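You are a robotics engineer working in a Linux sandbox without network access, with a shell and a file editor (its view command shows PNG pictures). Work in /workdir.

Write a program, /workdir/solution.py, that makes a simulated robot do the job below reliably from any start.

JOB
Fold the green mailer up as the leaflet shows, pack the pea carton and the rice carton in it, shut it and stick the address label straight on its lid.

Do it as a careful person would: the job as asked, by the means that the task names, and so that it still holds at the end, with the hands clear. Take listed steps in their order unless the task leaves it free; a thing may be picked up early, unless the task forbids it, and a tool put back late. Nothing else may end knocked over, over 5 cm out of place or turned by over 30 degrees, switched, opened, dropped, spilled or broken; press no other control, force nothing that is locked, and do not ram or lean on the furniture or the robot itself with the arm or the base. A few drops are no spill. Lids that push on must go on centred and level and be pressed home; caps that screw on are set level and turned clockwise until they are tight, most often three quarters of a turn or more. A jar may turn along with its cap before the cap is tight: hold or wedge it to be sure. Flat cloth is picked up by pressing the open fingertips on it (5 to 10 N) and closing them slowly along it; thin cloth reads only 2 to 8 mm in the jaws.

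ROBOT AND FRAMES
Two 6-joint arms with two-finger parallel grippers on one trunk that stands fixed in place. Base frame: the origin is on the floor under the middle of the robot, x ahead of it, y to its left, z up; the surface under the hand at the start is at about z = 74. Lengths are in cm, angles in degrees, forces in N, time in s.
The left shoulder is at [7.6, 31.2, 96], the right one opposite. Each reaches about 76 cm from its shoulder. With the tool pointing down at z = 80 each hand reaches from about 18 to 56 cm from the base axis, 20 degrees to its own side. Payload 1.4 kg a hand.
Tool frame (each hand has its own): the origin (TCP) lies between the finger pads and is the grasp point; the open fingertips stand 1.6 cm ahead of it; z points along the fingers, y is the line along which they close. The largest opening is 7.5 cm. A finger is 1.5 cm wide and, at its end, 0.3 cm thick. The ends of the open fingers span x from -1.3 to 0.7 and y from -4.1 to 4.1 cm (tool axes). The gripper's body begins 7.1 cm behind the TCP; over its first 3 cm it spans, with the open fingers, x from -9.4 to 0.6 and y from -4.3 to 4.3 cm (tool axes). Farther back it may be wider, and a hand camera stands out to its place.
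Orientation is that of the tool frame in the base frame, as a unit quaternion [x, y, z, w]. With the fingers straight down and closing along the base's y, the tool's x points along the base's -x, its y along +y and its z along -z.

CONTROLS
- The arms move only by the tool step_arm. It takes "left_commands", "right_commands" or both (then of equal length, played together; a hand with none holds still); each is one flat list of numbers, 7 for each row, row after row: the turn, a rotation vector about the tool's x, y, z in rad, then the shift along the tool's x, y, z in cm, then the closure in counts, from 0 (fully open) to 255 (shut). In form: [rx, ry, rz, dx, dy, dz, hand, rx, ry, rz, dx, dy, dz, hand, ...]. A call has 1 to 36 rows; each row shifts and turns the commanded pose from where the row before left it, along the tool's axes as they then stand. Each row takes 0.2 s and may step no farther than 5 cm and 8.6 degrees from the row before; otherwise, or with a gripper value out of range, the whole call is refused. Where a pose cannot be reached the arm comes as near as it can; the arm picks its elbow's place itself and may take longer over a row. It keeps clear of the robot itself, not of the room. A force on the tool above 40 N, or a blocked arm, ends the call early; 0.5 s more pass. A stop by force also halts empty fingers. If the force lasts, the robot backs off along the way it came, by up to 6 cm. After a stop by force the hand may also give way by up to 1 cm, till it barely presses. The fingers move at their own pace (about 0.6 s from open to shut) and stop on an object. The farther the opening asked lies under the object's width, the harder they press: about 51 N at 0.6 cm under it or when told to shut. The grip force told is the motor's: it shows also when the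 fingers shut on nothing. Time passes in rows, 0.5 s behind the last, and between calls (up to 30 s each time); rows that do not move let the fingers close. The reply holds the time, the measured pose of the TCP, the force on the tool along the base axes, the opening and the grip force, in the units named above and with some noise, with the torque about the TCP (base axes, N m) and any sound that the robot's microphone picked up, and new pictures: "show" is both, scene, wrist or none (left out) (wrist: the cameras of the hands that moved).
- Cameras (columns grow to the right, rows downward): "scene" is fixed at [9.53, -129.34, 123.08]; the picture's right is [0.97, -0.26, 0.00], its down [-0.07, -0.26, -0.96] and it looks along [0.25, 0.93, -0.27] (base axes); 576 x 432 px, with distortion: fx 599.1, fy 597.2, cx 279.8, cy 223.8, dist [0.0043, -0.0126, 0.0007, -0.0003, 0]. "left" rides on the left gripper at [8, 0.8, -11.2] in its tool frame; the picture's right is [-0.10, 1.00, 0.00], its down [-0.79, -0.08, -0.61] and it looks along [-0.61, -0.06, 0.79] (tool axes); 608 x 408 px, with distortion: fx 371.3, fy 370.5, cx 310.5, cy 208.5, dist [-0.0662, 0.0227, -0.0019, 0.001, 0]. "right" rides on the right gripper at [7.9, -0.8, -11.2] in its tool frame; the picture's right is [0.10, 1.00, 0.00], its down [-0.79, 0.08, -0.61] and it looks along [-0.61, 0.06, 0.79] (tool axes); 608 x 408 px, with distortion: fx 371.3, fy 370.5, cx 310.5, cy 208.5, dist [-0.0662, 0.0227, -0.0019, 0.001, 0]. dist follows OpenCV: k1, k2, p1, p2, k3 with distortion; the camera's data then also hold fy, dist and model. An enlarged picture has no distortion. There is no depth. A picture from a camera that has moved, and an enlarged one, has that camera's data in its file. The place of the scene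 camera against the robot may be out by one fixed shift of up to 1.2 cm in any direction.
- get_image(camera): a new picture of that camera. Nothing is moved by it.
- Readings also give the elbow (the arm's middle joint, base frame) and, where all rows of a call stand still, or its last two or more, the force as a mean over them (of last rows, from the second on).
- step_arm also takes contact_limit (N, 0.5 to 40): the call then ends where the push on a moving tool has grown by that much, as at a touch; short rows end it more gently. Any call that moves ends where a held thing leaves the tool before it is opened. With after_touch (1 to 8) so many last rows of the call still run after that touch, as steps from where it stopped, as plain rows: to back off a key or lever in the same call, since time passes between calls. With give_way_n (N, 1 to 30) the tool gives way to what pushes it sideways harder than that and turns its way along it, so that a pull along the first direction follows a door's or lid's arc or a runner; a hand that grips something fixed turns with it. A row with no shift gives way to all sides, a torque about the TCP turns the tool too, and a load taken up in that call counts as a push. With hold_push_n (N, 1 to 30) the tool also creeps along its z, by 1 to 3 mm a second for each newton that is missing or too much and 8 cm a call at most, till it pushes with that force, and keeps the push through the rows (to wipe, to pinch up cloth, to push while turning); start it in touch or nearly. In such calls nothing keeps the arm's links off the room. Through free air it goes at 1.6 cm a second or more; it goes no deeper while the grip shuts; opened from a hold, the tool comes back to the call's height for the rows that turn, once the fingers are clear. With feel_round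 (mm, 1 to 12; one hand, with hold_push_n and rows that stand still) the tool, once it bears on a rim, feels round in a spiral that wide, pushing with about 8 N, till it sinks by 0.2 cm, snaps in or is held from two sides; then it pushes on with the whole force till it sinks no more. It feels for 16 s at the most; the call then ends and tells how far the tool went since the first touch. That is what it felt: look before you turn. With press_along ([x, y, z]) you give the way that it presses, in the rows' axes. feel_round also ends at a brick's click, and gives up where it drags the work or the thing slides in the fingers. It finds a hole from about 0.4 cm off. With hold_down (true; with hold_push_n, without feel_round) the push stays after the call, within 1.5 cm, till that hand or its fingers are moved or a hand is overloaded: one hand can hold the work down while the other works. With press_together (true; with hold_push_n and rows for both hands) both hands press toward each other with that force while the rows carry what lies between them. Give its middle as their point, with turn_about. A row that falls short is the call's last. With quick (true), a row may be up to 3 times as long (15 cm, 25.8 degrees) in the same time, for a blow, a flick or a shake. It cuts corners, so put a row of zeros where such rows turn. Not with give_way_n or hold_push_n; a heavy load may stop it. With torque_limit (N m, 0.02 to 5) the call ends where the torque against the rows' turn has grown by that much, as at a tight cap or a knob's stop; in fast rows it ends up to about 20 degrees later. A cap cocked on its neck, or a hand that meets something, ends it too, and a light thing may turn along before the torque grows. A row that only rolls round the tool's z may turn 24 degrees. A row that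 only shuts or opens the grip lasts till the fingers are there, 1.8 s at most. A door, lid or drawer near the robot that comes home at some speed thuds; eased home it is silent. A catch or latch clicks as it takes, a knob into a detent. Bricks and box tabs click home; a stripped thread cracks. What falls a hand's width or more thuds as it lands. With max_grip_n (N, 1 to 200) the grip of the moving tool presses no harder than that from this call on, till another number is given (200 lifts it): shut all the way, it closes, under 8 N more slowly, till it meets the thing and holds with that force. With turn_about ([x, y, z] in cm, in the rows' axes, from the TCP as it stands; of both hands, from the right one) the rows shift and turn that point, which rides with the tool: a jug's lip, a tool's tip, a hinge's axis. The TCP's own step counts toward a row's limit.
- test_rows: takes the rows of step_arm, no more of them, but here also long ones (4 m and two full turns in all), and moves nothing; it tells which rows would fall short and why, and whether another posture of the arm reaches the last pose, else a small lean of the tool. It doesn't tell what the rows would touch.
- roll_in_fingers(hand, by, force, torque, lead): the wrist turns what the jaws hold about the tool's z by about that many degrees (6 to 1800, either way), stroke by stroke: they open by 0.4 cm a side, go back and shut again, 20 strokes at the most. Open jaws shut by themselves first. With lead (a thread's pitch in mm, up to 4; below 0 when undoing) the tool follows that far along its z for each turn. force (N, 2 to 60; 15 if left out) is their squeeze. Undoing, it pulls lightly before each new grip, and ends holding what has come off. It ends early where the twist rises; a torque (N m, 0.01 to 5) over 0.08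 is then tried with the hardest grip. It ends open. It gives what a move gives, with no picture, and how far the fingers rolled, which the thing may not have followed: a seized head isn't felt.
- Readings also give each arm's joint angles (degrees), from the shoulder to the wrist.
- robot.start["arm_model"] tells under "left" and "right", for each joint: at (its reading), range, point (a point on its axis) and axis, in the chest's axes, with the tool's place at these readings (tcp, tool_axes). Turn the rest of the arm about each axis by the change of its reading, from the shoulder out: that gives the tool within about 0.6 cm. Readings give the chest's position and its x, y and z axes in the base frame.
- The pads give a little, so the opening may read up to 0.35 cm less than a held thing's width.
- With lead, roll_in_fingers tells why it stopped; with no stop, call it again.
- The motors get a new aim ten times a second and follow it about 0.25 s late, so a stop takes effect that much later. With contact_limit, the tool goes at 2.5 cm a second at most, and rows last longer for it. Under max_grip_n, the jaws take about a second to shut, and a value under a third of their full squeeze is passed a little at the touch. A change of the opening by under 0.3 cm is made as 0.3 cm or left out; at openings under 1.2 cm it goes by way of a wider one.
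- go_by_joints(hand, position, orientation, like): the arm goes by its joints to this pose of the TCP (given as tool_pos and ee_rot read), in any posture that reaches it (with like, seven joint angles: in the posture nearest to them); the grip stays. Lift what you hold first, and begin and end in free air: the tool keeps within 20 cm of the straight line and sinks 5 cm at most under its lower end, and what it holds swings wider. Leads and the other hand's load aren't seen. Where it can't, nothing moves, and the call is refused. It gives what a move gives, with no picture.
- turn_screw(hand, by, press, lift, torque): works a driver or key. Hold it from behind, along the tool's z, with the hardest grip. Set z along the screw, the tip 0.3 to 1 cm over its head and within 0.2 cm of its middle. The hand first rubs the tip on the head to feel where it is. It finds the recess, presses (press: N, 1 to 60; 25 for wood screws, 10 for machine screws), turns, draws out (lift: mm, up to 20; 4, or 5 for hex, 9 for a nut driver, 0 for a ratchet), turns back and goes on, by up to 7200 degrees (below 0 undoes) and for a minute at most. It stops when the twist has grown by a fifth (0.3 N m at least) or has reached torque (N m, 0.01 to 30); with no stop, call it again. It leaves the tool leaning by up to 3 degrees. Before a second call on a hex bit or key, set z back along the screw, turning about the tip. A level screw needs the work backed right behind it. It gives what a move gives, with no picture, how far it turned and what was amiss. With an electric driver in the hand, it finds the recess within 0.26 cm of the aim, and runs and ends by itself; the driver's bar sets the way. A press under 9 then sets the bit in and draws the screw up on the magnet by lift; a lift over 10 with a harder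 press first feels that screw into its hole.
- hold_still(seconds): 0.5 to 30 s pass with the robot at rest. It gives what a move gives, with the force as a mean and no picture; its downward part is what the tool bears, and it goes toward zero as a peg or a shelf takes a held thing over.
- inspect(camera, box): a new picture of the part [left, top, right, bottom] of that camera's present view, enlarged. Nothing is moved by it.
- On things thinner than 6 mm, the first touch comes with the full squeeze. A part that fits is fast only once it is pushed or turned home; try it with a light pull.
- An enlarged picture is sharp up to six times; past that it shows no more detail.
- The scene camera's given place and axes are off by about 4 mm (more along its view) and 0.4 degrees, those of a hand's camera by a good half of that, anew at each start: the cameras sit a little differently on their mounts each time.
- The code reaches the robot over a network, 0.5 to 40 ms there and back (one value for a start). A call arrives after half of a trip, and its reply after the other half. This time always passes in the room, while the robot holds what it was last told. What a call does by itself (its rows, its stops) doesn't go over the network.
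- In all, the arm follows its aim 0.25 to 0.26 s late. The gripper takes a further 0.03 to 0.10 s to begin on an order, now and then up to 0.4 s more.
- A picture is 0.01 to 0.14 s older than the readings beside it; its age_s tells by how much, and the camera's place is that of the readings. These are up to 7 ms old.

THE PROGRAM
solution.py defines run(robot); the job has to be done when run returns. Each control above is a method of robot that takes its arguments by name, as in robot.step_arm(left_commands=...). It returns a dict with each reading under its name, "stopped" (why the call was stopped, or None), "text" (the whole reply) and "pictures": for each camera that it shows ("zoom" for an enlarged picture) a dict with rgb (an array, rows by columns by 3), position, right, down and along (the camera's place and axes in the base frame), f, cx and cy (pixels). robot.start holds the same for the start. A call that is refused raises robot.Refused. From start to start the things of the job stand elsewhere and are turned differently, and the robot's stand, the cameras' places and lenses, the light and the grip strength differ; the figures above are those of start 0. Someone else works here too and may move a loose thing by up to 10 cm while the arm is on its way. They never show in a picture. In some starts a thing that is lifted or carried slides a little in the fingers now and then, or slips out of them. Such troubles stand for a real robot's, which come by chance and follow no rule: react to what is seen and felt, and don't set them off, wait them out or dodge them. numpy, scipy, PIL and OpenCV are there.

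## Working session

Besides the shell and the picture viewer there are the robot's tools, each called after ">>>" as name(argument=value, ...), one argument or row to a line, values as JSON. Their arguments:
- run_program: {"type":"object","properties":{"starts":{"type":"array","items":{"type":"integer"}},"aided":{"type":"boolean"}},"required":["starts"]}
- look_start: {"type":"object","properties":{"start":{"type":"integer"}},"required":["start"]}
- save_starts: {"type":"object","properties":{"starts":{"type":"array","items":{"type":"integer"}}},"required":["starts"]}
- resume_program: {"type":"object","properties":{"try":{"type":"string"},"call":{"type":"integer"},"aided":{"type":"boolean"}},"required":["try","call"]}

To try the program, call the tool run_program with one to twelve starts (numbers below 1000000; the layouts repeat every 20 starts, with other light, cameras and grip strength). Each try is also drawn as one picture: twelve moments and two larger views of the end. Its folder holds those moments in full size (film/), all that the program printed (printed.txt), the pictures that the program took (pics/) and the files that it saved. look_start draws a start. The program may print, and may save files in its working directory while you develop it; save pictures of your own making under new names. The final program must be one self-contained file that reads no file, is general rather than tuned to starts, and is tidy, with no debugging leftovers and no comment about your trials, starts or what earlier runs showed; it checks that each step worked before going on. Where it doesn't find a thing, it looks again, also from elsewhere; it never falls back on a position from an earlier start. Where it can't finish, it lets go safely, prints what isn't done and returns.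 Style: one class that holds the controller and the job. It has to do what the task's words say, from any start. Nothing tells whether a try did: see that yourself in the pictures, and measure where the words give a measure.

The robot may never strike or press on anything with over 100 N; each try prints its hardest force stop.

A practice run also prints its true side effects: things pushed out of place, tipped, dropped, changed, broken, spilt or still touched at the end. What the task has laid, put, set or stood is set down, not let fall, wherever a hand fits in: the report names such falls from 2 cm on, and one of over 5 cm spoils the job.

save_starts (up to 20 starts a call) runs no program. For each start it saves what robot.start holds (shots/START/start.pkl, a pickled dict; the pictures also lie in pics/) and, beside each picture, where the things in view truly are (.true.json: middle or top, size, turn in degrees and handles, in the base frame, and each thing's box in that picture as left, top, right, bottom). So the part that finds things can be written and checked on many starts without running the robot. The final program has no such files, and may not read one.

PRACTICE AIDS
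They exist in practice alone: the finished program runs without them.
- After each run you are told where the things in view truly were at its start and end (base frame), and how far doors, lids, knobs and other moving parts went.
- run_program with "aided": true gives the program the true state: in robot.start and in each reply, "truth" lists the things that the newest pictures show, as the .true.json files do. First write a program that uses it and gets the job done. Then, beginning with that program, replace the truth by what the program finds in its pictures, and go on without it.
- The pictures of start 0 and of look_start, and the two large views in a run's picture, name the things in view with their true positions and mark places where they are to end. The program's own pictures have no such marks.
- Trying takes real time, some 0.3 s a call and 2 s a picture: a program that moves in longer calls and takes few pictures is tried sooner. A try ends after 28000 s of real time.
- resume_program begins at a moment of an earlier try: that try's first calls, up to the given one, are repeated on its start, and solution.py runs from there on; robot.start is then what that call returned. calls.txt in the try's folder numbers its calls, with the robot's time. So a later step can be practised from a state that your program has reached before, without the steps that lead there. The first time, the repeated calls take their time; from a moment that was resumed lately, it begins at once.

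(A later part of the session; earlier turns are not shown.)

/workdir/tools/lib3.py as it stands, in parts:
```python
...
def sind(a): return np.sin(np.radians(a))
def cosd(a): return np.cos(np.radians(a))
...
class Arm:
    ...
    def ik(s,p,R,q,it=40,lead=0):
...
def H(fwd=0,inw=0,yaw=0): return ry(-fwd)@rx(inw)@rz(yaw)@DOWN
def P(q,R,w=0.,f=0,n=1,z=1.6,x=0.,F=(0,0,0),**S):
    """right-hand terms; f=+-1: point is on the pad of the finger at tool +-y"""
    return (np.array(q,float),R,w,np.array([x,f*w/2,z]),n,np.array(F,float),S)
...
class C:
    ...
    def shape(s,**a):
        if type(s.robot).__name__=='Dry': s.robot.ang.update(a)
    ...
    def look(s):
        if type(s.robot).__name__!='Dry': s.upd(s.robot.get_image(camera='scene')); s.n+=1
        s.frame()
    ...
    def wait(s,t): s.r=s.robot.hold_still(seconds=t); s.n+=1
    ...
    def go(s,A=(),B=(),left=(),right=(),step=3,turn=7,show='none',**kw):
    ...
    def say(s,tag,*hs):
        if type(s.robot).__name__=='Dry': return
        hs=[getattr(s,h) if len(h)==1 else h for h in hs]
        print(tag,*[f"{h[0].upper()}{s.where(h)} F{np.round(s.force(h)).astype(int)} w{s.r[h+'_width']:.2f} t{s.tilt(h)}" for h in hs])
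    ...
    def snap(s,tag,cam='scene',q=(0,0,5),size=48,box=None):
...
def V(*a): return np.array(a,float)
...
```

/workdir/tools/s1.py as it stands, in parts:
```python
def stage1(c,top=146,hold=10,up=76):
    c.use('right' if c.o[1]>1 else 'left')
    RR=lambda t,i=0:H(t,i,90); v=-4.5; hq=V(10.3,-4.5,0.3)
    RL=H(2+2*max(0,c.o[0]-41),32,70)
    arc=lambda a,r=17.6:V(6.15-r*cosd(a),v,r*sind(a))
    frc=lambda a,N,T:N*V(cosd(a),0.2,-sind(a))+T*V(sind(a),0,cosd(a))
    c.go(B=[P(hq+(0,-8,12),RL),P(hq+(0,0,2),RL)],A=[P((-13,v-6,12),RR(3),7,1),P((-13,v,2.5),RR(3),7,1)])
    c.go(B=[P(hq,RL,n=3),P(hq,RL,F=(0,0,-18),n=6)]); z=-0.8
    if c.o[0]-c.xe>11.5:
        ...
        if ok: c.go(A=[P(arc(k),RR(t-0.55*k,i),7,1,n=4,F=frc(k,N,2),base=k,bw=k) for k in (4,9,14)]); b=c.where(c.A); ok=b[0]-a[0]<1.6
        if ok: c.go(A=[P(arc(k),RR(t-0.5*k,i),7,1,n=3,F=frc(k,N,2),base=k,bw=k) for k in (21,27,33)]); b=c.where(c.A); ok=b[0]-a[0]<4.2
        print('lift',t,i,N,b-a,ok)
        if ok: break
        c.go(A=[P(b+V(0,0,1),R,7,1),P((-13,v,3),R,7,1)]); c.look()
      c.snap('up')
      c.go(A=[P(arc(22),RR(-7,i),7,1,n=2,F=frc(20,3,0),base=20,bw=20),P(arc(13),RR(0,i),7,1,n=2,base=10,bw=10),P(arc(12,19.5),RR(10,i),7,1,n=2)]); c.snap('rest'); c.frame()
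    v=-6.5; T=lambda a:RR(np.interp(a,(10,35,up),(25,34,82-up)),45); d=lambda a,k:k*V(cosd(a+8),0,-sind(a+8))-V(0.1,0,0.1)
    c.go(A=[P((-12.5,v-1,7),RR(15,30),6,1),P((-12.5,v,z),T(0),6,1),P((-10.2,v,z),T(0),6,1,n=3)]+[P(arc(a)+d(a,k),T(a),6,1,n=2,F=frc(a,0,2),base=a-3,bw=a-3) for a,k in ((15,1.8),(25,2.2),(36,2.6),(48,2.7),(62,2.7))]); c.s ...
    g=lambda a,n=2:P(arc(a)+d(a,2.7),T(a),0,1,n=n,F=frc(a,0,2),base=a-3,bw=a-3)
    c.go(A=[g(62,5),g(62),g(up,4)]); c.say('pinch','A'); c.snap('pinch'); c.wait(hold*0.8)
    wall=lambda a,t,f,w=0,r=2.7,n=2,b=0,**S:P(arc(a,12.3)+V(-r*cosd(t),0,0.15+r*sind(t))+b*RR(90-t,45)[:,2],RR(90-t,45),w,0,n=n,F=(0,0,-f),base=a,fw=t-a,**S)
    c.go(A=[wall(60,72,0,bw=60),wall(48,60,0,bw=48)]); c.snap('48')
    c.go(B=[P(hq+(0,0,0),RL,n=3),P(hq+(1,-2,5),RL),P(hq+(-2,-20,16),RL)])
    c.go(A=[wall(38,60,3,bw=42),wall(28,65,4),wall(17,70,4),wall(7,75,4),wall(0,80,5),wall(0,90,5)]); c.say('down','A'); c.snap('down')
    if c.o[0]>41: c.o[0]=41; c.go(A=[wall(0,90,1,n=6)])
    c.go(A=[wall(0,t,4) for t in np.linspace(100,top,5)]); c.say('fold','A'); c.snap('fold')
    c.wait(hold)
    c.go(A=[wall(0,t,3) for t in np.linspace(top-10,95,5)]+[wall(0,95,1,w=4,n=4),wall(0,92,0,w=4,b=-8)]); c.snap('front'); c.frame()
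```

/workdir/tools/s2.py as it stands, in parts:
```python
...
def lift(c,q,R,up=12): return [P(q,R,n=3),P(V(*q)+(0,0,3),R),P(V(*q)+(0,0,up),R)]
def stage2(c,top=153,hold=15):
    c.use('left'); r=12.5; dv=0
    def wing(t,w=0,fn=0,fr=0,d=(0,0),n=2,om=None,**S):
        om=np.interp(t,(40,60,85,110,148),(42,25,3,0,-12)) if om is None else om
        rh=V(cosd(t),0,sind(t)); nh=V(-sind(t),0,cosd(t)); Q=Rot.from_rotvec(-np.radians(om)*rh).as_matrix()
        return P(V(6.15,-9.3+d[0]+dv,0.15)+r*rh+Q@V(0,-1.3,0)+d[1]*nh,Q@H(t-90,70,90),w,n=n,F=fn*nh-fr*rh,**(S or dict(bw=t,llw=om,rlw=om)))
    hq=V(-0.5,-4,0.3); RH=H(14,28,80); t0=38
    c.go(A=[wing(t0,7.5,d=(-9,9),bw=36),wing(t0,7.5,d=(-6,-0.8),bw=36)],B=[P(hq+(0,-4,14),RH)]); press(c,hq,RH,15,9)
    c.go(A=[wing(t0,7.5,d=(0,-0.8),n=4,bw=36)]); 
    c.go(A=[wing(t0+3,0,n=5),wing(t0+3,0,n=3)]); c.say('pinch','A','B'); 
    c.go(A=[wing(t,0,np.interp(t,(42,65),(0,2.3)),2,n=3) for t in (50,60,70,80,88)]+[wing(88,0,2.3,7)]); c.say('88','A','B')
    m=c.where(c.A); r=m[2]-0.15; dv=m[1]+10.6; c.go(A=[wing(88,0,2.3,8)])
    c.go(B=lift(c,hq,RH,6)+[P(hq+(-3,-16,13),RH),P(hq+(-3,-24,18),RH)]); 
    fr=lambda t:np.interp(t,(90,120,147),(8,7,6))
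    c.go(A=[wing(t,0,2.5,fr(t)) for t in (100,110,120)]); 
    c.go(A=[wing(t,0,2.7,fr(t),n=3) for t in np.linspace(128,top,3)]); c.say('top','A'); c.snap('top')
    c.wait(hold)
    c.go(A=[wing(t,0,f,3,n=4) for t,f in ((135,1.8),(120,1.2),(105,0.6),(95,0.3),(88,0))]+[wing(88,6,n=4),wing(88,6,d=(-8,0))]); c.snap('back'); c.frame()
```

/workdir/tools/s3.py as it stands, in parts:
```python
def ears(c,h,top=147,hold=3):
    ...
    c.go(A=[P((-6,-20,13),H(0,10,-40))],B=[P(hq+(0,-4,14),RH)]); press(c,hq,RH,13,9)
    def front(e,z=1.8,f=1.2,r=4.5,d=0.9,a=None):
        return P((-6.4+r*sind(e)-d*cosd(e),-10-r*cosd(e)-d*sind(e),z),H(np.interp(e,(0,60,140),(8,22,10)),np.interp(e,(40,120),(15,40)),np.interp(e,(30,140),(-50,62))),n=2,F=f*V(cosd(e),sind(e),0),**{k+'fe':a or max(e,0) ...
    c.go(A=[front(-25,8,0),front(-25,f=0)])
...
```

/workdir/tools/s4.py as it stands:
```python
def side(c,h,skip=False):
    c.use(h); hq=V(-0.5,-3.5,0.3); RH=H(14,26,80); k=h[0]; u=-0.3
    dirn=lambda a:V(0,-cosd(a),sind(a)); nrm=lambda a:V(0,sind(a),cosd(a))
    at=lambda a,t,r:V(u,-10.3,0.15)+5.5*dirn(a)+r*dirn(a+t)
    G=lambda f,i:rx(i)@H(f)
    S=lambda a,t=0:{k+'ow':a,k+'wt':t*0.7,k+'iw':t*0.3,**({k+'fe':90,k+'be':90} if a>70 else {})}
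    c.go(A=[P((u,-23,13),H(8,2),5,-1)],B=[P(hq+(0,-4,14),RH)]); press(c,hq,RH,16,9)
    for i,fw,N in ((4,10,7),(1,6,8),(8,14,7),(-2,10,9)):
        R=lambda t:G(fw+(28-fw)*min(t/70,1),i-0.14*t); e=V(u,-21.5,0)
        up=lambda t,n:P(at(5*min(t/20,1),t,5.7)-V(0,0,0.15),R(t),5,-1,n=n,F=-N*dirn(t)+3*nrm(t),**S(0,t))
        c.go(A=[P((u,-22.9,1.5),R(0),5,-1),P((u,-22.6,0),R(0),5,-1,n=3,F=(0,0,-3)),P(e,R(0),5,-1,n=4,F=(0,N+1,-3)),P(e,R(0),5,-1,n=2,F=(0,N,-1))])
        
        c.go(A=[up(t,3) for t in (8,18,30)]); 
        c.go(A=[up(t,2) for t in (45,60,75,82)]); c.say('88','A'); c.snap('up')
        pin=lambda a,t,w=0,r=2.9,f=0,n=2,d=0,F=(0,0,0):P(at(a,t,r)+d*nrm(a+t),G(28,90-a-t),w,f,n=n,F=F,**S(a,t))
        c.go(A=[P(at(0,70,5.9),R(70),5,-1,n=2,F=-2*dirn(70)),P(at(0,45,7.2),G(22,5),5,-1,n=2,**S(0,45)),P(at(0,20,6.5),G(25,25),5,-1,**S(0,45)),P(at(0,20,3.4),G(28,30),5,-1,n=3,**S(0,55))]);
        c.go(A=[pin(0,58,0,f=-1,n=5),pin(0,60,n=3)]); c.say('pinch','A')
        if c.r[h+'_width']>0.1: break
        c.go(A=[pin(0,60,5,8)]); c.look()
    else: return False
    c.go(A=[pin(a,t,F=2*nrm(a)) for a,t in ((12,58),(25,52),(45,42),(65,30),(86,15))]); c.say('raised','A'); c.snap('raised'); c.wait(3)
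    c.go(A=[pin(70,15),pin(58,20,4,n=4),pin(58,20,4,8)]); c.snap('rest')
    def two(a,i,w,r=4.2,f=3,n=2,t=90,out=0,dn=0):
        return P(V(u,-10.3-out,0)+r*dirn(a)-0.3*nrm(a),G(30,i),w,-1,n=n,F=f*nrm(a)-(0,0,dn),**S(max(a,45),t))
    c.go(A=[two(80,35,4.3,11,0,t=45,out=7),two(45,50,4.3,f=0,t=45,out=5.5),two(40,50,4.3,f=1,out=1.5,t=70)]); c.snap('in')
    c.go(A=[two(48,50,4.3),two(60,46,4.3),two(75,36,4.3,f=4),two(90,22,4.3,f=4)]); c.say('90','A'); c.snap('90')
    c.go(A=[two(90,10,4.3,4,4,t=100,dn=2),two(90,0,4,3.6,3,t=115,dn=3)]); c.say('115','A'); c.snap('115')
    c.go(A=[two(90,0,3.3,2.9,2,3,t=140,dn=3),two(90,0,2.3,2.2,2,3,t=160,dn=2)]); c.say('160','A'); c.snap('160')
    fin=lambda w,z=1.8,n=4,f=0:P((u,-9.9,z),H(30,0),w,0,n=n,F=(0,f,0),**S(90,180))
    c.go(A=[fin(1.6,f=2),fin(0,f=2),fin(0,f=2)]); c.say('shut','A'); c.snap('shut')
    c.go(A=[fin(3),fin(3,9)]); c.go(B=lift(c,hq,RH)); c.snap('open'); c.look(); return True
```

>>> resume_program(
  try="038_start0",
  call=37,
  aided=true,
)

```text
start 0: the program ran to its end; ended at 232 s after 75 calls; force stops 1, the hardest at 40 N; side effects: none; picture: runs/045_start0/film.png
truly, at the start (base frame, cm): green mailer middle [42.0, -0.3, 74.1], turned -75.0 degrees; pea carton middle [38.1, 30.7, 76.3], turned -78.0 degrees; green mailer inside top [42.4, -0.2, 74.3], turned -75.0 degrees; rice carton middle [49.0, 32.3, 76.3], turned -85.0 degrees; address label middle [36.8, -44.4, 82.4], turned -67.0 degrees; green mailer right front ear middle [36.9, -14.8, 74.1], turned to -0.0 degrees (shut 90.0, open 0.0); green mailer front wall middle [33.5, -2.6, 74.1], turned to 0.0 degrees (shut 90.0, open 0.0); green mailer right outer wall middle [45.4, -12.8, 74.1], turned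 to 0.0 degrees (shut 90.0, open 0.0); green mailer right wall top middle [46.2, -15.7, 74.1], turned to 0.0 degrees (shut 90.0, open 0.0); green mailer right inner wall middle [46.9, -18.5, 74.1], turned to 0.0 degrees (shut 90.0, open 0.0); green mailer left front ear middle [30.3, 9.7, 74.1], turned to -0.0 degrees (shut 90.0, open 0.0); green mailer right back ear middle [53.7, -10.3, 74.1], turned to 0.0 degrees (shut 90.0, open 0.0); green mailer back wall middle [50.5, 2.0, 74.1], turned to -0.0 degrees (shut 90.0, open 0.0); green mailer left outer wall middle [38.6, 12.3, 74.1], turned to 0.0 degrees (shut 90.0, open 0.0); parcel goods board middle [43.6, 31.5, 75.9], turned -81.0 degrees; green mailer left wall top middle [37.8, 15.2, 74.1], turned to 0.0 degrees (shut 90.0, open 0.0)
truly, at the end (base frame, cm): green mailer middle [39.6, -1.0, 74.1], turned -84.0 degrees; pea carton middle [38.1, 30.7, 76.3], turned -78.0 degrees; green mailer inside top [40.0, -1.0, 74.3], turned -84.0 degrees; rice carton middle [49.0, 32.4, 76.3], turned -85.0 degrees; address label middle [36.8, -44.3, 82.4], turned -67.0 degrees; green mailer right front ear middle [36.6, -11.6, 77.2], turned to 84.6 degrees (shut 90.0, open 0.0); green mailer lid middle [48.5, -0.1, 85.1], turned to 4.7 degrees (shut 90.0, open 0.0); green mailer right lid wing middle [49.6, -11.2, 85.3], turned to 0.3 degrees (shut 90.0, open 0.0); green mailer right inner wall middle [41.3, -18.5, 76.9], turned to 1.8 degrees (shut 90.0, open 0.0); green mailer right outer wall middle [40.9, -13.9, 74.2], turned to 0.9 degrees (shut 90.0, open 0.0); green mailer right wall top middle [41.1, -16.8, 74.5], turned to 51.0 degrees (shut 90.0, open 0.0); green mailer front wall middle [32.9, -1.7, 76.7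], turned to 78.0 degrees (shut 90.0, open 0.0); green mailer right back ear middle [47.7, -13.0, 76.6], turned to -1.0 degrees (shut 90.0, open 0.0); green mailer back wall middle [46.4, -0.3, 76.7], turned to 73.1 degrees (shut 90.0, open 0.0); green mailer tuck flap middle [50.2, 0.1, 93.2], turned to -0.0 degrees (shut 90.0, open 0.0); green mailer left lid wing middle [47.3, 11.0, 85.3], turned to 3.2 degrees (shut 90.0, open 0.0)
truly, parts that move: green mailer right front ear turns from 90 (shut) to 0 (open) degrees: -0 at the start, -1.1 to 148.4 on the way, 84.6 at the end; green mailer front wall turns from 90 (shut) to 0 (open) degrees: 0 at the start, 0 to 84.3 on the way, 78 at the end; green mailer right outer wall turns from 90 (shut) to 0 (open) degrees: 0 at the start, 0 to 2.2 on the way, 0.9 at the end; green mailer right wall top turns from 90 (shut) to 0 (open) degrees: 0 at the start, -0.2 to 92 on the way, 51 at the end; green mailer right inner wall turns from 90 (shut) to 0 (open) degrees: 0 at the start, 0 to 15.5 on the way, 1.8 at the end; green mailer left front ear turns from 90 (shut) to 0 (open) degrees: -0 at the start, -1.1 to 142.4 on the way, 80.5 at the end; green mailer right back ear turns from 90 (shut) to 0 (open) degrees: 0 at the start, -1.1 to 0.2 on the way, -1 at the end; green mailer back wall turns from 90 (shut) to 0 (open) degrees: -0 at the start, -0 to 139.3 on the way, 73.1 at the end
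pinch L[ 15.5 -10.7   9.3] F[ 6 -2  0] w0.20 t[14 45] R[-1.4 -4.7 -0.5] F[-2 -2 18] w0.00 t[13 26]
88 L[  7.6 -11.8  12.2] F[ 5 -6  8] w0.20 t[10 69] R[-1.3 -4.8 -0.5] F[-1 -2 17] w0.00 t[13 26]
top L[ -3.4 -11.9   6.6] F[-1 -1  7] w0.20 t[38 67]
[14] top bw=138 fw=84 lbe=-3 llw=-10 l=18 | 40.0 -3.2 1.0 
[17] back bw=138 fw=84 llw=3 l=5 | 40.1 -3.3 1.0 
fe L[-3.6 -6.7  1.6] F[ 1  0 -1] w0.00 t[ 9 40]
[23] fe bw=82 fw=82 lfe=142 llw=3 l=5 | 40.1 -3.3 1.0 
be L[ 3.5 -6.5  2.2] F[-4 -4  3] w0.00 t[41 18]
[28] be bw=74 fw=80 lbe=142 lfe=81 llw=3 l=5 | 40.1 -3.3 1.0 
[32] ears bw=74 fw=80 lbe=81 lfe=81 llw=3 l=5 | 40.2 -3.2 1.0 
fe R[-3.8 -6.8  1.7] F[ 3  0 -2] w0.00 t[ 9 40]
[38] fe bw=74 fw=80 lbe=81 lfe=81 llw=3 l=5 rfe=148 | 40.2 -3.2 1.0 
be R[ 4.1 -6.4  2.6] F[-1 -1  3] w0.00 t[42 19]
[43] be bw=74 fw=78 lbe=81 lfe=81 llw=3 l=5 rfe=85 | 40.2 -3.2 1.0 
[47] ears bw=74 fw=78 lbe=81 lfe=81 llw=3 l=5 rfe=84 | 40.2 -3.3 1.0 
88 R[ -1.7 -14.1   4.6] F[-4 -4  1] w4.95 t[25 -1]
[54] up bw=74 fw=78 lbe=81 lfe=81 llw=3 l=5 rfe=84 rwt=39 | 40.2 -3.3 1.0 
pinch R[ -0.4 -17.3   2.2] F[ 2  1 -6] w0.22 t[31 25]
raised R[ -1.3 -14.3   7.7] F[ -4 -14  -4] w0.20 t[ 28 -19]
[58] raised bw=74 fw=78 lbe=81 lfe=81 llw=3 low=10 l=5 rfe=84 riw=6 rwt=92 | 39.9 -2.9 -1.0 10
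STOP stopped in row 5 (left hand): the force on the tool passed its limit a {'right': array([0.9, 2.4])}
[61] rest bw=74 fw=78 lbe=81 lfe=81 llw=3 l=5 rfe=84 rwt=50 | 39.6 -2.9 -1.0 
[63] in bw=74 fw=78 lbe=81 lfe=81 llw=3 l=5 rfe=84 riw=3 rwt=52 | 40.1 -0.2 -2.0 
90 R[ 0.  -8.4  5.1] F[ 1  0 -2] w4.39 t[33 24]
[65] 90 bw=74 fw=78 lbe=81 lfe=81 llw=3 l=5 rfe=84 rwt=52 | 40.6 0.0 -1.0 
115 R[-0.8 -9.   3.1] F[-2 -4  2] w4.08 t[29  3]
[67] 115 bw=74 fw=78 lbe=81 lfe=81 llw=3 l=5 rfe=84 rwt=52 | 40.6 0.0 -1.0 
160 R[-0.9 -9.5  1.7] F[1 1 2] w2.28 t[29  2]
[69] 160 bw=74 fw=78 lbe=81 lfe=81 llw=3 l=5 rfe=84 rwt=52 | 40.6 0.0 -1.0 
shut R[-0.  -9.   1.8] F[1 1 1] w0.22 t[31  2]
[71] shut bw=73 fw=78 lbe=80 lfe=80 llw=3 l=5 rfe=86 rwt=51 | 39.5 -1.0 6.0 1
[74] open bw=73 fw=78 lbe=80 lfe=80 llw=3 l=5 rfe=85 rwt=51 | 39.6 -1.0 6.0 
[10.  17.2]
```

View /workdir/runs/045_start0/sheet.png

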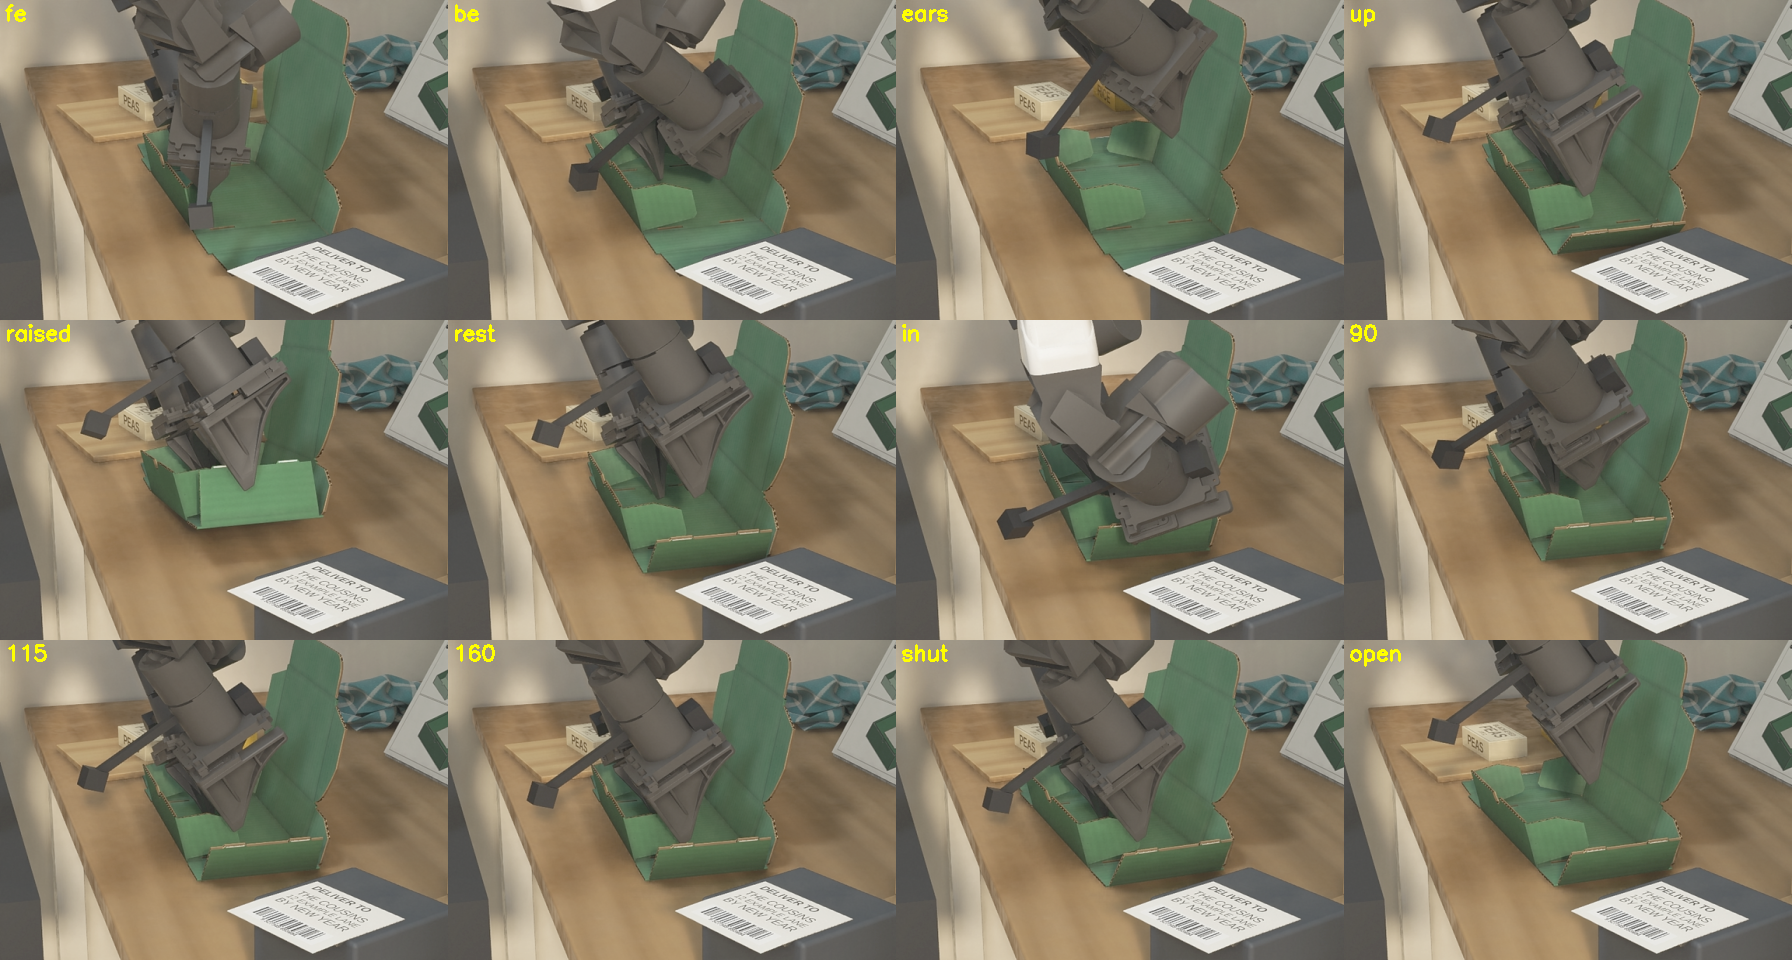

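```bash
cd /workdir; python3 - <<'EOF'
s=open('tools/s4.py').read()
s=s.replace("(-2,10,9)):\n","(-2,10,9)):\n        if skip: break\n")
s=s.replace("    c.go(A=[pin(a,t,F=2*nrm(a))","    if not skip:\n      c.go(A=[pin(a,t,F=2*nrm(a))").replace("\n    c.go(A=[pin(70,15)","\n      c.go(A=[pin(70,15)")
s=s.replace("    c.go(A=[P((u,-23,13),H(8,2),5,-1)]","    c.go(A=[P((u,-23,15),H(8,2),5,-1)]")
open('tools/s4.py','w').write(s)
EOF
(cat tools/s0.py tools/s1.py tools/s2.py tools/s3.py tools/s4.py; cat <<'EOF'
def run(robot):
    c=C(robot); c.shape(fw=82,bw=82,fe=72,be=72); side(c,'right',True); c.snap('w','right'); print(c.most)
EOF
) | tools/mk.sh; python3 tools/dry.py 39,0,0
```

```text
== 39,0,0
-- in -- 90 -- 115 -- 160   call 8/12: R:rwt 0.4 finger r10
-- shut -- open -- w [ 9.4 16.6]
t 22
```

>>> resume_program(
  try="044_start0",
  call=109,
  aided=true,
)

```text
start 0: the program ran to its end; ended at 234 s after 21 calls; force stops 0; side effects: none; picture: runs/046_start0/film.png
truly, at the start (base frame, cm): green mailer middle [42.0, -0.3, 74.1], turned -75.0 degrees; pea carton middle [38.1, 30.7, 76.3], turned -78.0 degrees; green mailer inside top [42.4, -0.2, 74.3], turned -75.0 degrees; rice carton middle [49.0, 32.3, 76.3], turned -85.0 degrees; address label middle [36.8, -44.4, 82.4], turned -67.0 degrees; green mailer right front ear middle [36.9, -14.8, 74.1], turned to -0.0 degrees (shut 90.0, open 0.0); green mailer front wall middle [33.5, -2.6, 74.1], turned to 0.0 degrees (shut 90.0, open 0.0); green mailer right outer wall middle [45.4, -12.8, 74.1], turned to 0.0 degrees (shut 90.0, open 0.0); green mailer right wall top middle [46.2, -15.7, 74.1], turned to 0.0 degrees (shut 90.0, open 0.0); green mailer right inner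 wall middle [46.9, -18.5, 74.1], turned to 0.0 degrees (shut 90.0, open 0.0); green mailer left front ear middle [30.3, 9.7, 74.1], turned to -0.0 degrees (shut 90.0, open 0.0); green mailer right back ear middle [53.7, -10.3, 74.1], turned to 0.0 degrees (shut 90.0, open 0.0); green mailer back wall middle [50.5, 2.0, 74.1], turned to -0.0 degrees (shut 90.0, open 0.0); green mailer left outer wall middle [38.6, 12.3, 74.1], turned to 0.0 degrees (shut 90.0, open 0.0); parcel goods board middle [43.6, 31.5, 75.9], turned -81.0 degrees; green mailer left wall top middle [37.8, 15.2, 74.1], turned to 0.0 degrees (shut 90.0, open 0.0)
truly, at the end (base frame, cm): green mailer middle [40.2, -3.5, 74.1], turned -88.0 degrees; pea carton middle [38.1, 30.7, 76.3], turned -78.0 degrees; green mailer inside top [40.6, -3.4, 74.3], turned -88.0 degrees; rice carton middle [49.0, 32.3, 76.3], turned -85.0 degrees; address label middle [36.8, -44.4, 82.4], turned -67.0 degrees; green mailer right inner wall middle [40.7, -14.7, 80.0], turned to 61.3 degrees (shut 90.0, open 0.0); green mailer right wall top middle [40.8, -17.1, 78.6], turned to 44.7 degrees (shut 90.0, open 0.0); green mailer right front ear middle [36.6, -14.1, 77.1], turned to 80.4 degrees (shut 90.0, open 0.0); green mailer right outer wall middle [40.7, -15.5, 76.2], turned to 50.8 degrees (shut 90.0, open 0.0); green mailer right back ear middle [44.9, -13.9, 77.2], turned to 75.7 degrees (shut 90.0, open 0.0); green mailer right lid wing middle [49.6, -14.2, 85.3], turned to 0.3 degrees (shut 90.0, open 0.0); green mailer lid middle [49.1, -3.1, 85.1], turned to 0.6 degrees (shut 90.0, open 0.0); green mailer left lid wing middle [48.6, 8.0, 85.3], turned to 3.7 degrees (shut 90.0, open 0.0); green mailer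 left front ear middle [35.7, 7.1, 77.1], turned to 73.6 degrees (shut 90.0, open 0.0); green mailer front wall middle [33.6, -3.7, 76.7], turned to 78.9 degrees (shut 90.0, open 0.0); green mailer left back ear middle [44.1, 7.7, 77.2], turned to 68.4 degrees (shut 90.0, open 0.0)
truly, parts that move: green mailer right front ear turns from 90 (shut) to 0 (open) degrees: -0 at the start, -0 to 124.3 on the way, 80.4 at the end; green mailer front wall turns from 90 (shut) to 0 (open) degrees: 0 at the start, 0 to 81.1 on the way, 78.9 at the end; green mailer right outer wall turns from 90 (shut) to 0 (open) degrees: 0 at the start, 0 to 94.9 on the way, 50.8 at the end; green mailer right wall top turns from 90 (shut) to 0 (open) degrees: 0 at the start, -0.2 to 107 on the way, 44.7 at the end; green mailer right inner wall turns from 90 (shut) to 0 (open) degrees: 0 at the start, -3.9 to 108.6 on the way, 61.3 at the end; green mailer left front ear turns from 90 (shut) to 0 (open) degrees: -0 at the start, -0 to 73.6 on the way, 73.6 at the end; green mailer right back ear turns from 90 (shut) to 0 (open) degrees: 0 at the start, 0 to 107.4 on the way, 75.7 at the end; green mailer back wall turns from 90 (shut) to 0 (open) degrees: -0 at the start, -0 to 81.3 on the way, 75.6 at the end
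[8] in bw=72 fw=80 lbe=68 lfe=74 llw=4 rbe=77 rfe=82 riw=4 row=59 rwt=56 | 39.9 -3.6 1.0 
90 R[  0.1 -10.2   4.6] F[-3 -6  0] w4.42 t[32 20]
[10] 90 bw=73 fw=79 lbe=68 lfe=74 llw=4 rbe=107 rfe=124 riw=13 row=95 rwt=51 | 39.9 -3.6 1.0 
115 R[  0.1 -10.5   4.8] F[-7 -7 13] w4.10 t[31  0]
[12] 115 bw=73 fw=79 lbe=68 lfe=74 llw=4 rbe=104 rfe=120 riw=52 row=94 rwt=42 | 39.9 -3.6 1.0 
160 R[  0.2 -10.8   4.7] F[-10  -3  25] w2.52 t[32 -2]
[14] 160 bw=73 fw=79 lbe=68 lfe=74 llw=4 rbe=99 rfe=107 riw=76 row=93 rwt=30 | 40.0 -3.6 1.0 
shut R[  0.6 -10.2   4.7] F[-10  -6  24] w1.10 t[33 -1]
[16] shut bw=75 fw=79 lbe=68 lfe=74 llw=4 rbe=92 rfe=94 riw=109 row=91 rwt=21 | 40.2 -3.5 2.0 
[19] open bw=76 fw=79 lbe=68 lfe=74 llw=4 rbe=76 rfe=80 riw=61 row=51 rwt=45 | 40.2 -3.5 2.0 
[21] w bw=76 fw=79 lbe=68 lfe=74 llw=4 rbe=76 rfe=80 riw=61 row=51 rwt=45 | 40.2 -3.5 2.0 
[10.  17.2]
```

View /workdir/runs/046_start0/sheet.png

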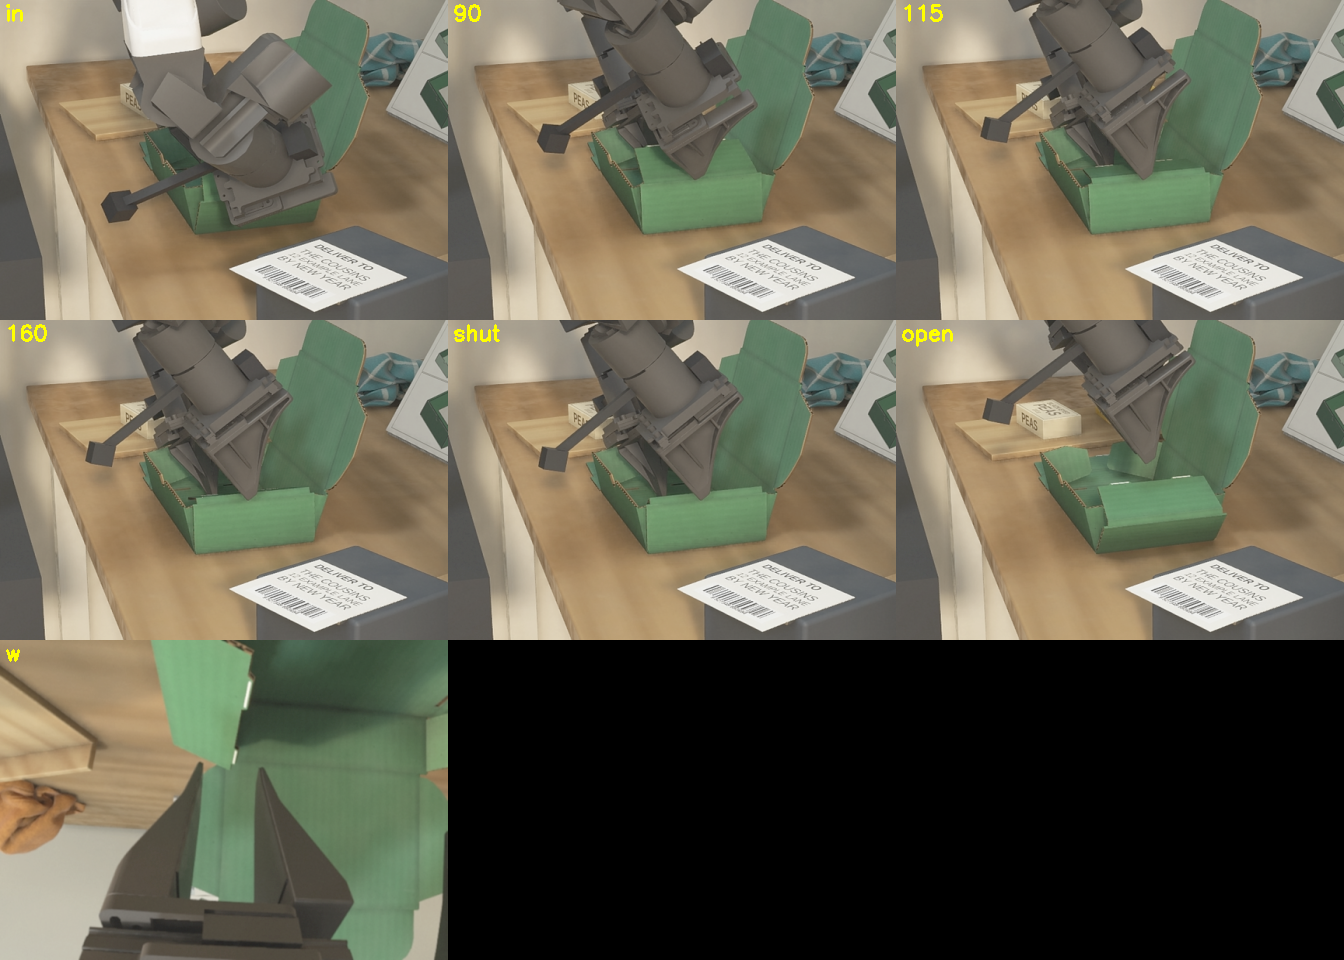

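```bash
cd /workdir
python3 - <<'EOF'
s=open('tools/s4.py').read()
a=s.index("    c.go(A=[two(48"); b=s.index("    fin=lambda")
s=s[:a]+'''    c.go(A=[two(48,50,4.3),two(60,46,4.4,4),two(75,38,4.5,4),two(87,26,4.5,4)]); c.say('90','A'); c.snap('90')
    c.go(A=[two(85,12,4.4,3.9,2,3,t=100,dn=2),two(83,0,4.1,3.6,1.5,3,t=115,dn=3)]); c.say('115','A'); c.snap('115')
    c.go(A=[two(83,0,3.3,2.9,2,3,t=140,dn=3),two(83,0,2.3,2.2,3,3,t=160,dn=3)]); c.say('160','A'); c.snap('160')
'''+s[b:]
open('tools/s4.py','w').write(s)
EOF
(cat tools/s0.py tools/s1.py tools/s2.py tools/s3.py tools/s4.py; cat <<'EOF'
def run(robot):
    c=C(robot); c.shape(fw=82,bw=82,fe=72,be=72); side(c,'right',True); c.snap('w','right'); print(c.most)
EOF
) | tools/mk.sh; python3 tools/dry.py 39,0,0
```

```text
== 39,0,0
-- in -- 90 -- 115 -- 160   call 8/12: R:rwt 0.4 finger r10
-- shut -- open -- w [ 9.4 16.6]
t 22
```

>>> resume_program(
  try="044_start0",
  call=109,
  aided=true,
)

```text
start 0: the program ran to its end; ended at 229 s after 21 calls; force stops 0; side effects: none; picture: runs/047_start0/film.png
truly, at the start (base frame, cm): green mailer middle [42.0, -0.3, 74.1], turned -75.0 degrees; pea carton middle [38.1, 30.7, 76.3], turned -78.0 degrees; green mailer inside top [42.4, -0.2, 74.3], turned -75.0 degrees; rice carton middle [49.0, 32.3, 76.3], turned -85.0 degrees; address label middle [36.8, -44.4, 82.4], turned -67.0 degrees; green mailer right front ear middle [36.9, -14.8, 74.1], turned to -0.0 degrees (shut 90.0, open 0.0); green mailer front wall middle [33.5, -2.6, 74.1], turned to 0.0 degrees (shut 90.0, open 0.0); green mailer right outer wall middle [45.4, -12.8, 74.1], turned to 0.0 degrees (shut 90.0, open 0.0); green mailer right wall top middle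 [46.2, -15.7, 74.1], turned to 0.0 degrees (shut 90.0, open 0.0); green mailer right inner wall middle [46.9, -18.5, 74.1], turned to 0.0 degrees (shut 90.0, open 0.0); green mailer left front ear middle [30.3, 9.7, 74.1], turned to -0.0 degrees (shut 90.0, open 0.0); green mailer right back ear middle [53.7, -10.3, 74.1], turned to 0.0 degrees (shut 90.0, open 0.0); green mailer back wall middle [50.5, 2.0, 74.1], turned to -0.0 degrees (shut 90.0, open 0.0); green mailer left outer wall middle [38.6, 12.3, 74.1], turned to 0.0 degrees (shut 90.0, open 0.0); parcel goods board middle [43.6, 31.5, 75.9], turned -81.0 degrees; green mailer left wall top middle [37.8, 15.2, 74.1], turned to 0.0 degrees (shut 90.0, open 0.0)
truly, at the end (base frame, cm): green mailer middle [40.1, -3.5, 74.1], turned -88.0 degrees; pea carton middle [38.1, 30.7, 76.3], turned -78.0 degrees; green mailer inside top [40.5, -3.5, 74.3], turned -88.0 degrees; rice carton middle [49.0, 32.3, 76.3], turned -85.0 degrees; address label middle [36.8, -44.4, 82.4], turned -67.0 degrees; green mailer right inner wall middle [40.4, -15.0, 80.1], turned to 63.8 degrees (shut 90.0, open 0.0); green mailer right wall top middle [40.5, -17.3, 78.6], turned to 38.2 degrees (shut 90.0, open 0.0); green mailer right front ear middle [36.4, -14.1, 77.1], turned to 80.4 degrees (shut 90.0, open 0.0); green mailer right outer wall middle [40.4, -15.6, 76.2], turned to 49.9 degrees (shut 90.0, open 0.0); green mailer right back ear middle [44.6, -14.1, 77.2], turned to 75.6 degrees (shut 90.0, open 0.0); green mailer right lid wing middle [49.2, -14.4, 85.3], turned to 0.3 degrees (shut 90.0, open 0.0); green mailer lid middle [48.9, -3.3, 85.1], turned to 0.6 degrees (shut 90.0, open 0.0); green mailer left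 lid wing middle [48.5, 7.8, 85.3], turned to 3.7 degrees (shut 90.0, open 0.0); green mailer left front ear middle [35.7, 7.1, 77.1], turned to 73.6 degrees (shut 90.0, open 0.0); green mailer front wall middle [33.4, -3.7, 76.7], turned to 79.0 degrees (shut 90.0, open 0.0); green mailer tuck flap middle [50.8, -3.3, 93.2], turned to -0.0 degrees (shut 90.0, open 0.0)
truly, parts that move: green mailer right front ear turns from 90 (shut) to 0 (open) degrees: -0 at the start, -0 to 110.2 on the way, 80.4 at the end; green mailer front wall turns from 90 (shut) to 0 (open) degrees: 0 at the start, 0 to 80 on the way, 79 at the end; green mailer right outer wall turns from 90 (shut) to 0 (open) degrees: 0 at the start, 0 to 93.4 on the way, 49.9 at the end; green mailer right wall top turns from 90 (shut) to 0 (open) degrees: 0 at the start, 0 to 54.8 on the way, 38.2 at the end; green mailer right inner wall turns from 90 (shut) to 0 (open) degrees: 0 at the start, 0 to 112.9 on the way, 63.8 at the end; green mailer left front ear turns from 90 (shut) to 0 (open) degrees: -0 at the start, -0 to 73.6 on the way, 73.6 at the end; green mailer right back ear turns from 90 (shut) to 0 (open) degrees: 0 at the start, 0 to 104.5 on the way, 75.6 at the end; green mailer back wall turns from 90 (shut) to 0 (open) degrees: -0 at the start, -0 to 76.1 on the way, 76.1 at the end
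[8] in bw=72 fw=80 lbe=68 lfe=74 llw=4 rbe=77 rfe=82 riw=4 row=59 rwt=55 | 39.9 -3.6 1.0 
90 R[ -0.5 -10.5   4.3] F[-4 -6  2] w4.40 t[32 24]
[10] 90 bw=72 fw=79 lbe=68 lfe=74 llw=4 rbe=104 rfe=110 riw=13 row=93 rwt=51 | 39.9 -3.6 1.0 
115 R[ -0.3 -10.9   4.4] F[-5 -5 10] w4.08 t[30  0]
[12] 115 bw=72 fw=79 lbe=68 lfe=74 llw=4 rbe=100 rfe=109 riw=70 row=93 rwt=33 | 39.9 -3.6 1.0 
160 R[ -0.2 -10.8   4.1] F[-10  -5  22] w2.81 t[31 -1]
[14] 160 bw=72 fw=79 lbe=68 lfe=74 llw=4 rbe=93 rfe=95 riw=102 row=91 rwt=17 | 40.0 -3.6 1.0 
shut R[ 0.1 -9.9  4.1] F[-10  -5  21] w2.01 t[32 -1]
[16] shut bw=75 fw=79 lbe=68 lfe=74 llw=4 rbe=92 rfe=92 riw=113 row=91 rwt=15 | 40.1 -3.5 2.0 
[19] open bw=76 fw=79 lbe=68 lfe=74 llw=4 rbe=76 rfe=80 riw=64 row=50 rwt=38 | 40.1 -3.5 2.0 
[21] w bw=76 fw=79 lbe=68 lfe=74 llw=4 rbe=76 rfe=80 riw=64 row=50 rwt=38 | 40.1 -3.5 2.0 
[10.  17.2]
```

```bash
cd /workdir
cat > /tmp/s.py <<'EOF'
exec(open('/workdir/tools/lib3.py').read())
st=pickle.load(open('/workdir/shots/9/start.pkl','rb')); a=Arm(st,'right')
for x,y in ((38.5,0),(41,0),(43,0),(43,12),(38.5,12),(41,-4)):
  s=''
  for t in (146,152,158):
    s+=f' | t{t}:'
    for inw in (35,45,55,65):
        R=H(90-t,inw,90); p=V(-6.15-2.7*cosd(t),-6.5,0.15+2.7*sind(t))+V(x,y,74)-1.6*R[:,2]; q,ep,er=a.ik(p,R,a.q0,100); s+=' %2d'%max(er,ep*3)
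  print(x,y,s)
EOF
python3 /tmp/s.py; cat runs/038_start0/calls.txt | sed -n 14,40p | awk '{printf "%s %s %s; ",$1,$2,$4}'; grep -v '^goal' runs/038_start0/printed.txt | cut -c1-130 | head -20
```

```text
38.5 0  | t146:  4  0  0  0 | t152:  8  3  0  0 | t158: 13  7  3  0
41 0  | t146:  7  2  0  0 | t152: 12  7  2  0 | t158: 16 10  5  1
43 0  | t146: 10  5  1  0 | t152: 14  9  4  0 | t158: 19 13  7  2
43 12  | t146: 11  4  0  0 | t152: 15  7  0  0 | t158: 19 11  2  0
38.5 12  | t146:  4  0  0  0 | t152:  8  1  0  0 | t158: 11  4  0  0
41 -4  | t146:  8  4  1  0 | t152: 12  8  4  1 | t158: 17 12  8  4
14 16.4 inspect; 15 19.2 step_arm; 16 21.5 step_arm; 17 24.0 step_arm; 18 27.0 step_arm; 19 29.3 step_arm; 20 29.3 inspect; 21 31.1 step_arm; 22 31.1 inspect; 23 35.9 step_arm; 24 35.9 inspect; 25 38.7 step_arm; 26 38.7 inspect; 27 47.3 hold_still; 28 48.6 step_arm; 29 48.6 inspect; 30 52.0 step_arm; 31 55.0 step_arm; 32 55.0 inspect; 33 57.6 step_arm; 34 57.6 inspect; 35 68.2 hold_still; 36 72.2 step_arm; 37 72.2 inspect; 38 76.2 step_arm; 39 77.5 step_arm; 40 79.7 step_arm; [14] dragged  | 39.4 -2.9 1.0 
edge L[-11.   -4.2   0.2] F[-8 -5  0] w7.00 t[3 1] R[ 9.8 -4.8 -0.1] F[-4 -1 20] w0.00 t[ 1 31]
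lift 2 0 6 [ 2.8 -0.2  9.5] True
[20] up bw=30 fw=4 | 40.5 -2.8 0.0 31
[22] rest bw=8 | 39.7 -2.8 0.0 8
under L[-0.9 -6.1 13.7] F[-8 -1 -1] w5.90 t[17 46]
[24] under bw=62 fw=4 | 43.0 -2.7 0.0 62
pinch L[ 2.8 -6.1 15. ] F[-6 -1 -2] w0.26 t[ 8 46]
[26] pinch bw=75 fw=6 | 44.2 -2.7 0.0 75
[29] 48 bw=52 fw=6 | 42.0 -2.7 0.0 52
down L[-6.2 -6.2  3. ] F[-4 -1  6] w0.26 t[-1 46]
[32] down bw=37 fw=87 | 39.7 -2.6 0.0 
fold L[-3.3 -6.1  2.8] F[-8 -1  8] w0.27 t[-56  46]
[34] fold bw=29 fw=140 lfe=-5 rfe=-5 | 39.8 -2.7 0.0 1
[37] front bw=29 fw=84 rfe=-5 | 39.8 -2.5 1.0 
   short right 0.2cm 11deg
in R[ 18.8 -10.1   4.6] F[-11   0   3] w0.00 t[17 66] L[ -1.  -15.3   0.2] F[ 0  0 20] w0.00 t[ 3 31]
[42] in bw=36 fw=84 rfe=-5 | 39.8 -2.4 1.0 2
[44] 70 bw=36 fw=84 | 39.7 -2.5 1.0 
100 R[ 3.3 -9.4 12. ] F[-5 -1  0] w0.00 t[-9 60] L[ -1.1 -15.2   0.2] F[ 0  0 20] w0.00 t[ 3 31]
```

```bash
cd /workdir; python3 - <<'EOF'
s=open('tools/s2.py').read()
s=s.replace("Q@H(t-90,70,90)","Q@H(t-90-np.interp(t,(110,155),(0,9)),70,90)").replace("(8,7,6)","(8,7,4)").replace("wing(t,0,2.7,fr(t),n=3)","wing(t,0,np.interp(t,(120,150),(2.7,5)),fr(t),n=3)").replace("top=153,hold=15","top=155,hold=20").replace("((135,1.8)","((145,3),(135,1.8)").replace("c.say('pinch','A','B')","").replace("c.say('88','A','B')","")
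open('tools/s2.py','w').write(s)
s=open('tools/s1.py').read()
s=s.replace("top=146,hold=10","top=154,hold=20").replace("c.wait(hold*0.8)","c.wait(8)").replace("; c.snap('under')","").replace("; c.snap('pinch')","").replace("; c.snap('48')","").replace("c.say('down','A'); c.snap('down')","").replace("c.snap('up')","").replace("c.snap('rest')","c.look()")
s=s.replace("b*RR(90-t,45)[:,2],RR(90-t,45)","b*RR(90-t,45)[:,2],RR(90-t,np.interp(t,(120,150),(45,50)))")
open('tools/s1.py','w').write(s)
s=open('tools/s3.py').read()
s=s.replace("top=147","top=151").replace("f=1.2,r=4.5,d=0.9,a=None):\n","f=1.2,r=0,d=0.9,a=None):\n        r=r or np.interp(e,(0,120),(3.2,4.3))\n")
open('tools/s3.py','w').write(s)
EOF
(cat tools/s0.py tools/s1.py tools/s2.py tools/s3.py tools/s4.py; cat <<'EOF'
def run(robot):
    c=C(robot); c.xe=24.5; stage1(c); c.shape(bw=36); stage2(c); c.shape(bw=88,lw=0,llw=0,rlw=0); ears(c,'left'); ears(c,'right'); print(c.most)
EOF
) | tools/mk.sh; python3 tools/dry.py 39.5,-3,0
```

```text
Traceback (most recent call last):
  File "/workdir/tools/dry.py", line 49, in <module>
    sp=importlib.util.spec_from_file_location('sol','/workdir/solution.py'); m=importlib.util.module_from_spec(sp); sp.loader.exec_module(m)
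                                                                                                                    ~~~~~~~~~~~~~~~~~~~~~^^^
  File "/workdir/solution.py", line 250
    c.go(A=[wing(t0+3,0,n=5),wing(t0+3,0,n=3)]); ; 
                                                 ^
SyntaxError: invalid syntax
```

```bash
cd /workdir; sed -i 's/; ; *$//; s/; ;/;/' tools/s2.py tools/s1.py tools/s3.py tools/s4.py; cat > tools/b.sh <<'EOF'
#!/bin/bash
cd /workdir; (cat tools/s[0-9].py; echo "def run(robot):"; echo "    c=C(robot); $1") | tools/mk.sh; shift; python3 tools/dry.py ${@:-39.5,-3,0}
EOF
chmod +x tools/b.sh; tools/b.sh "c.xe=24.5; stage1(c); c.shape(bw=36); stage2(c); c.shape(bw=88,lw=0,llw=0,rlw=0); ears(c,'left'); ears(c,'right'); print(c.most)"
```

```text
== 39.5,-3,0
  call 4/12: arms 2.6 m5-fore r11
  call 5/9: touch 1.2 m5-m4 r9; arms 2.6 m5-fore r0
lift 2 0 6 [ 2.8 -0.   9.6] True
  call 7/21: left speed -19.3 j4 r7
  call 8/11: L:fw 0.4 finger r10
  call 12/10: L:llw -0.3 m5 r8; L:low -0.3 body r10; L:table -0.1 body r10; L:liw -0.2 cam r10
-- fold   call 13/17: L:liw 0.5 cam r2; L:table 0.8 cam r2; L:llw -1.1 m5 r2
-- front -- top -- back   call 29/24: L:fw 0.4 finger r24
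-- fe   call 32/16: L:llw -0.5 body r4
-- be -- ears   call 39/24: R:fw 0.4 finger r24
-- fe   call 42/16: R:rlw -0.5 body r4
-- be -- ears [ 9.8 15.6]
t 184
```

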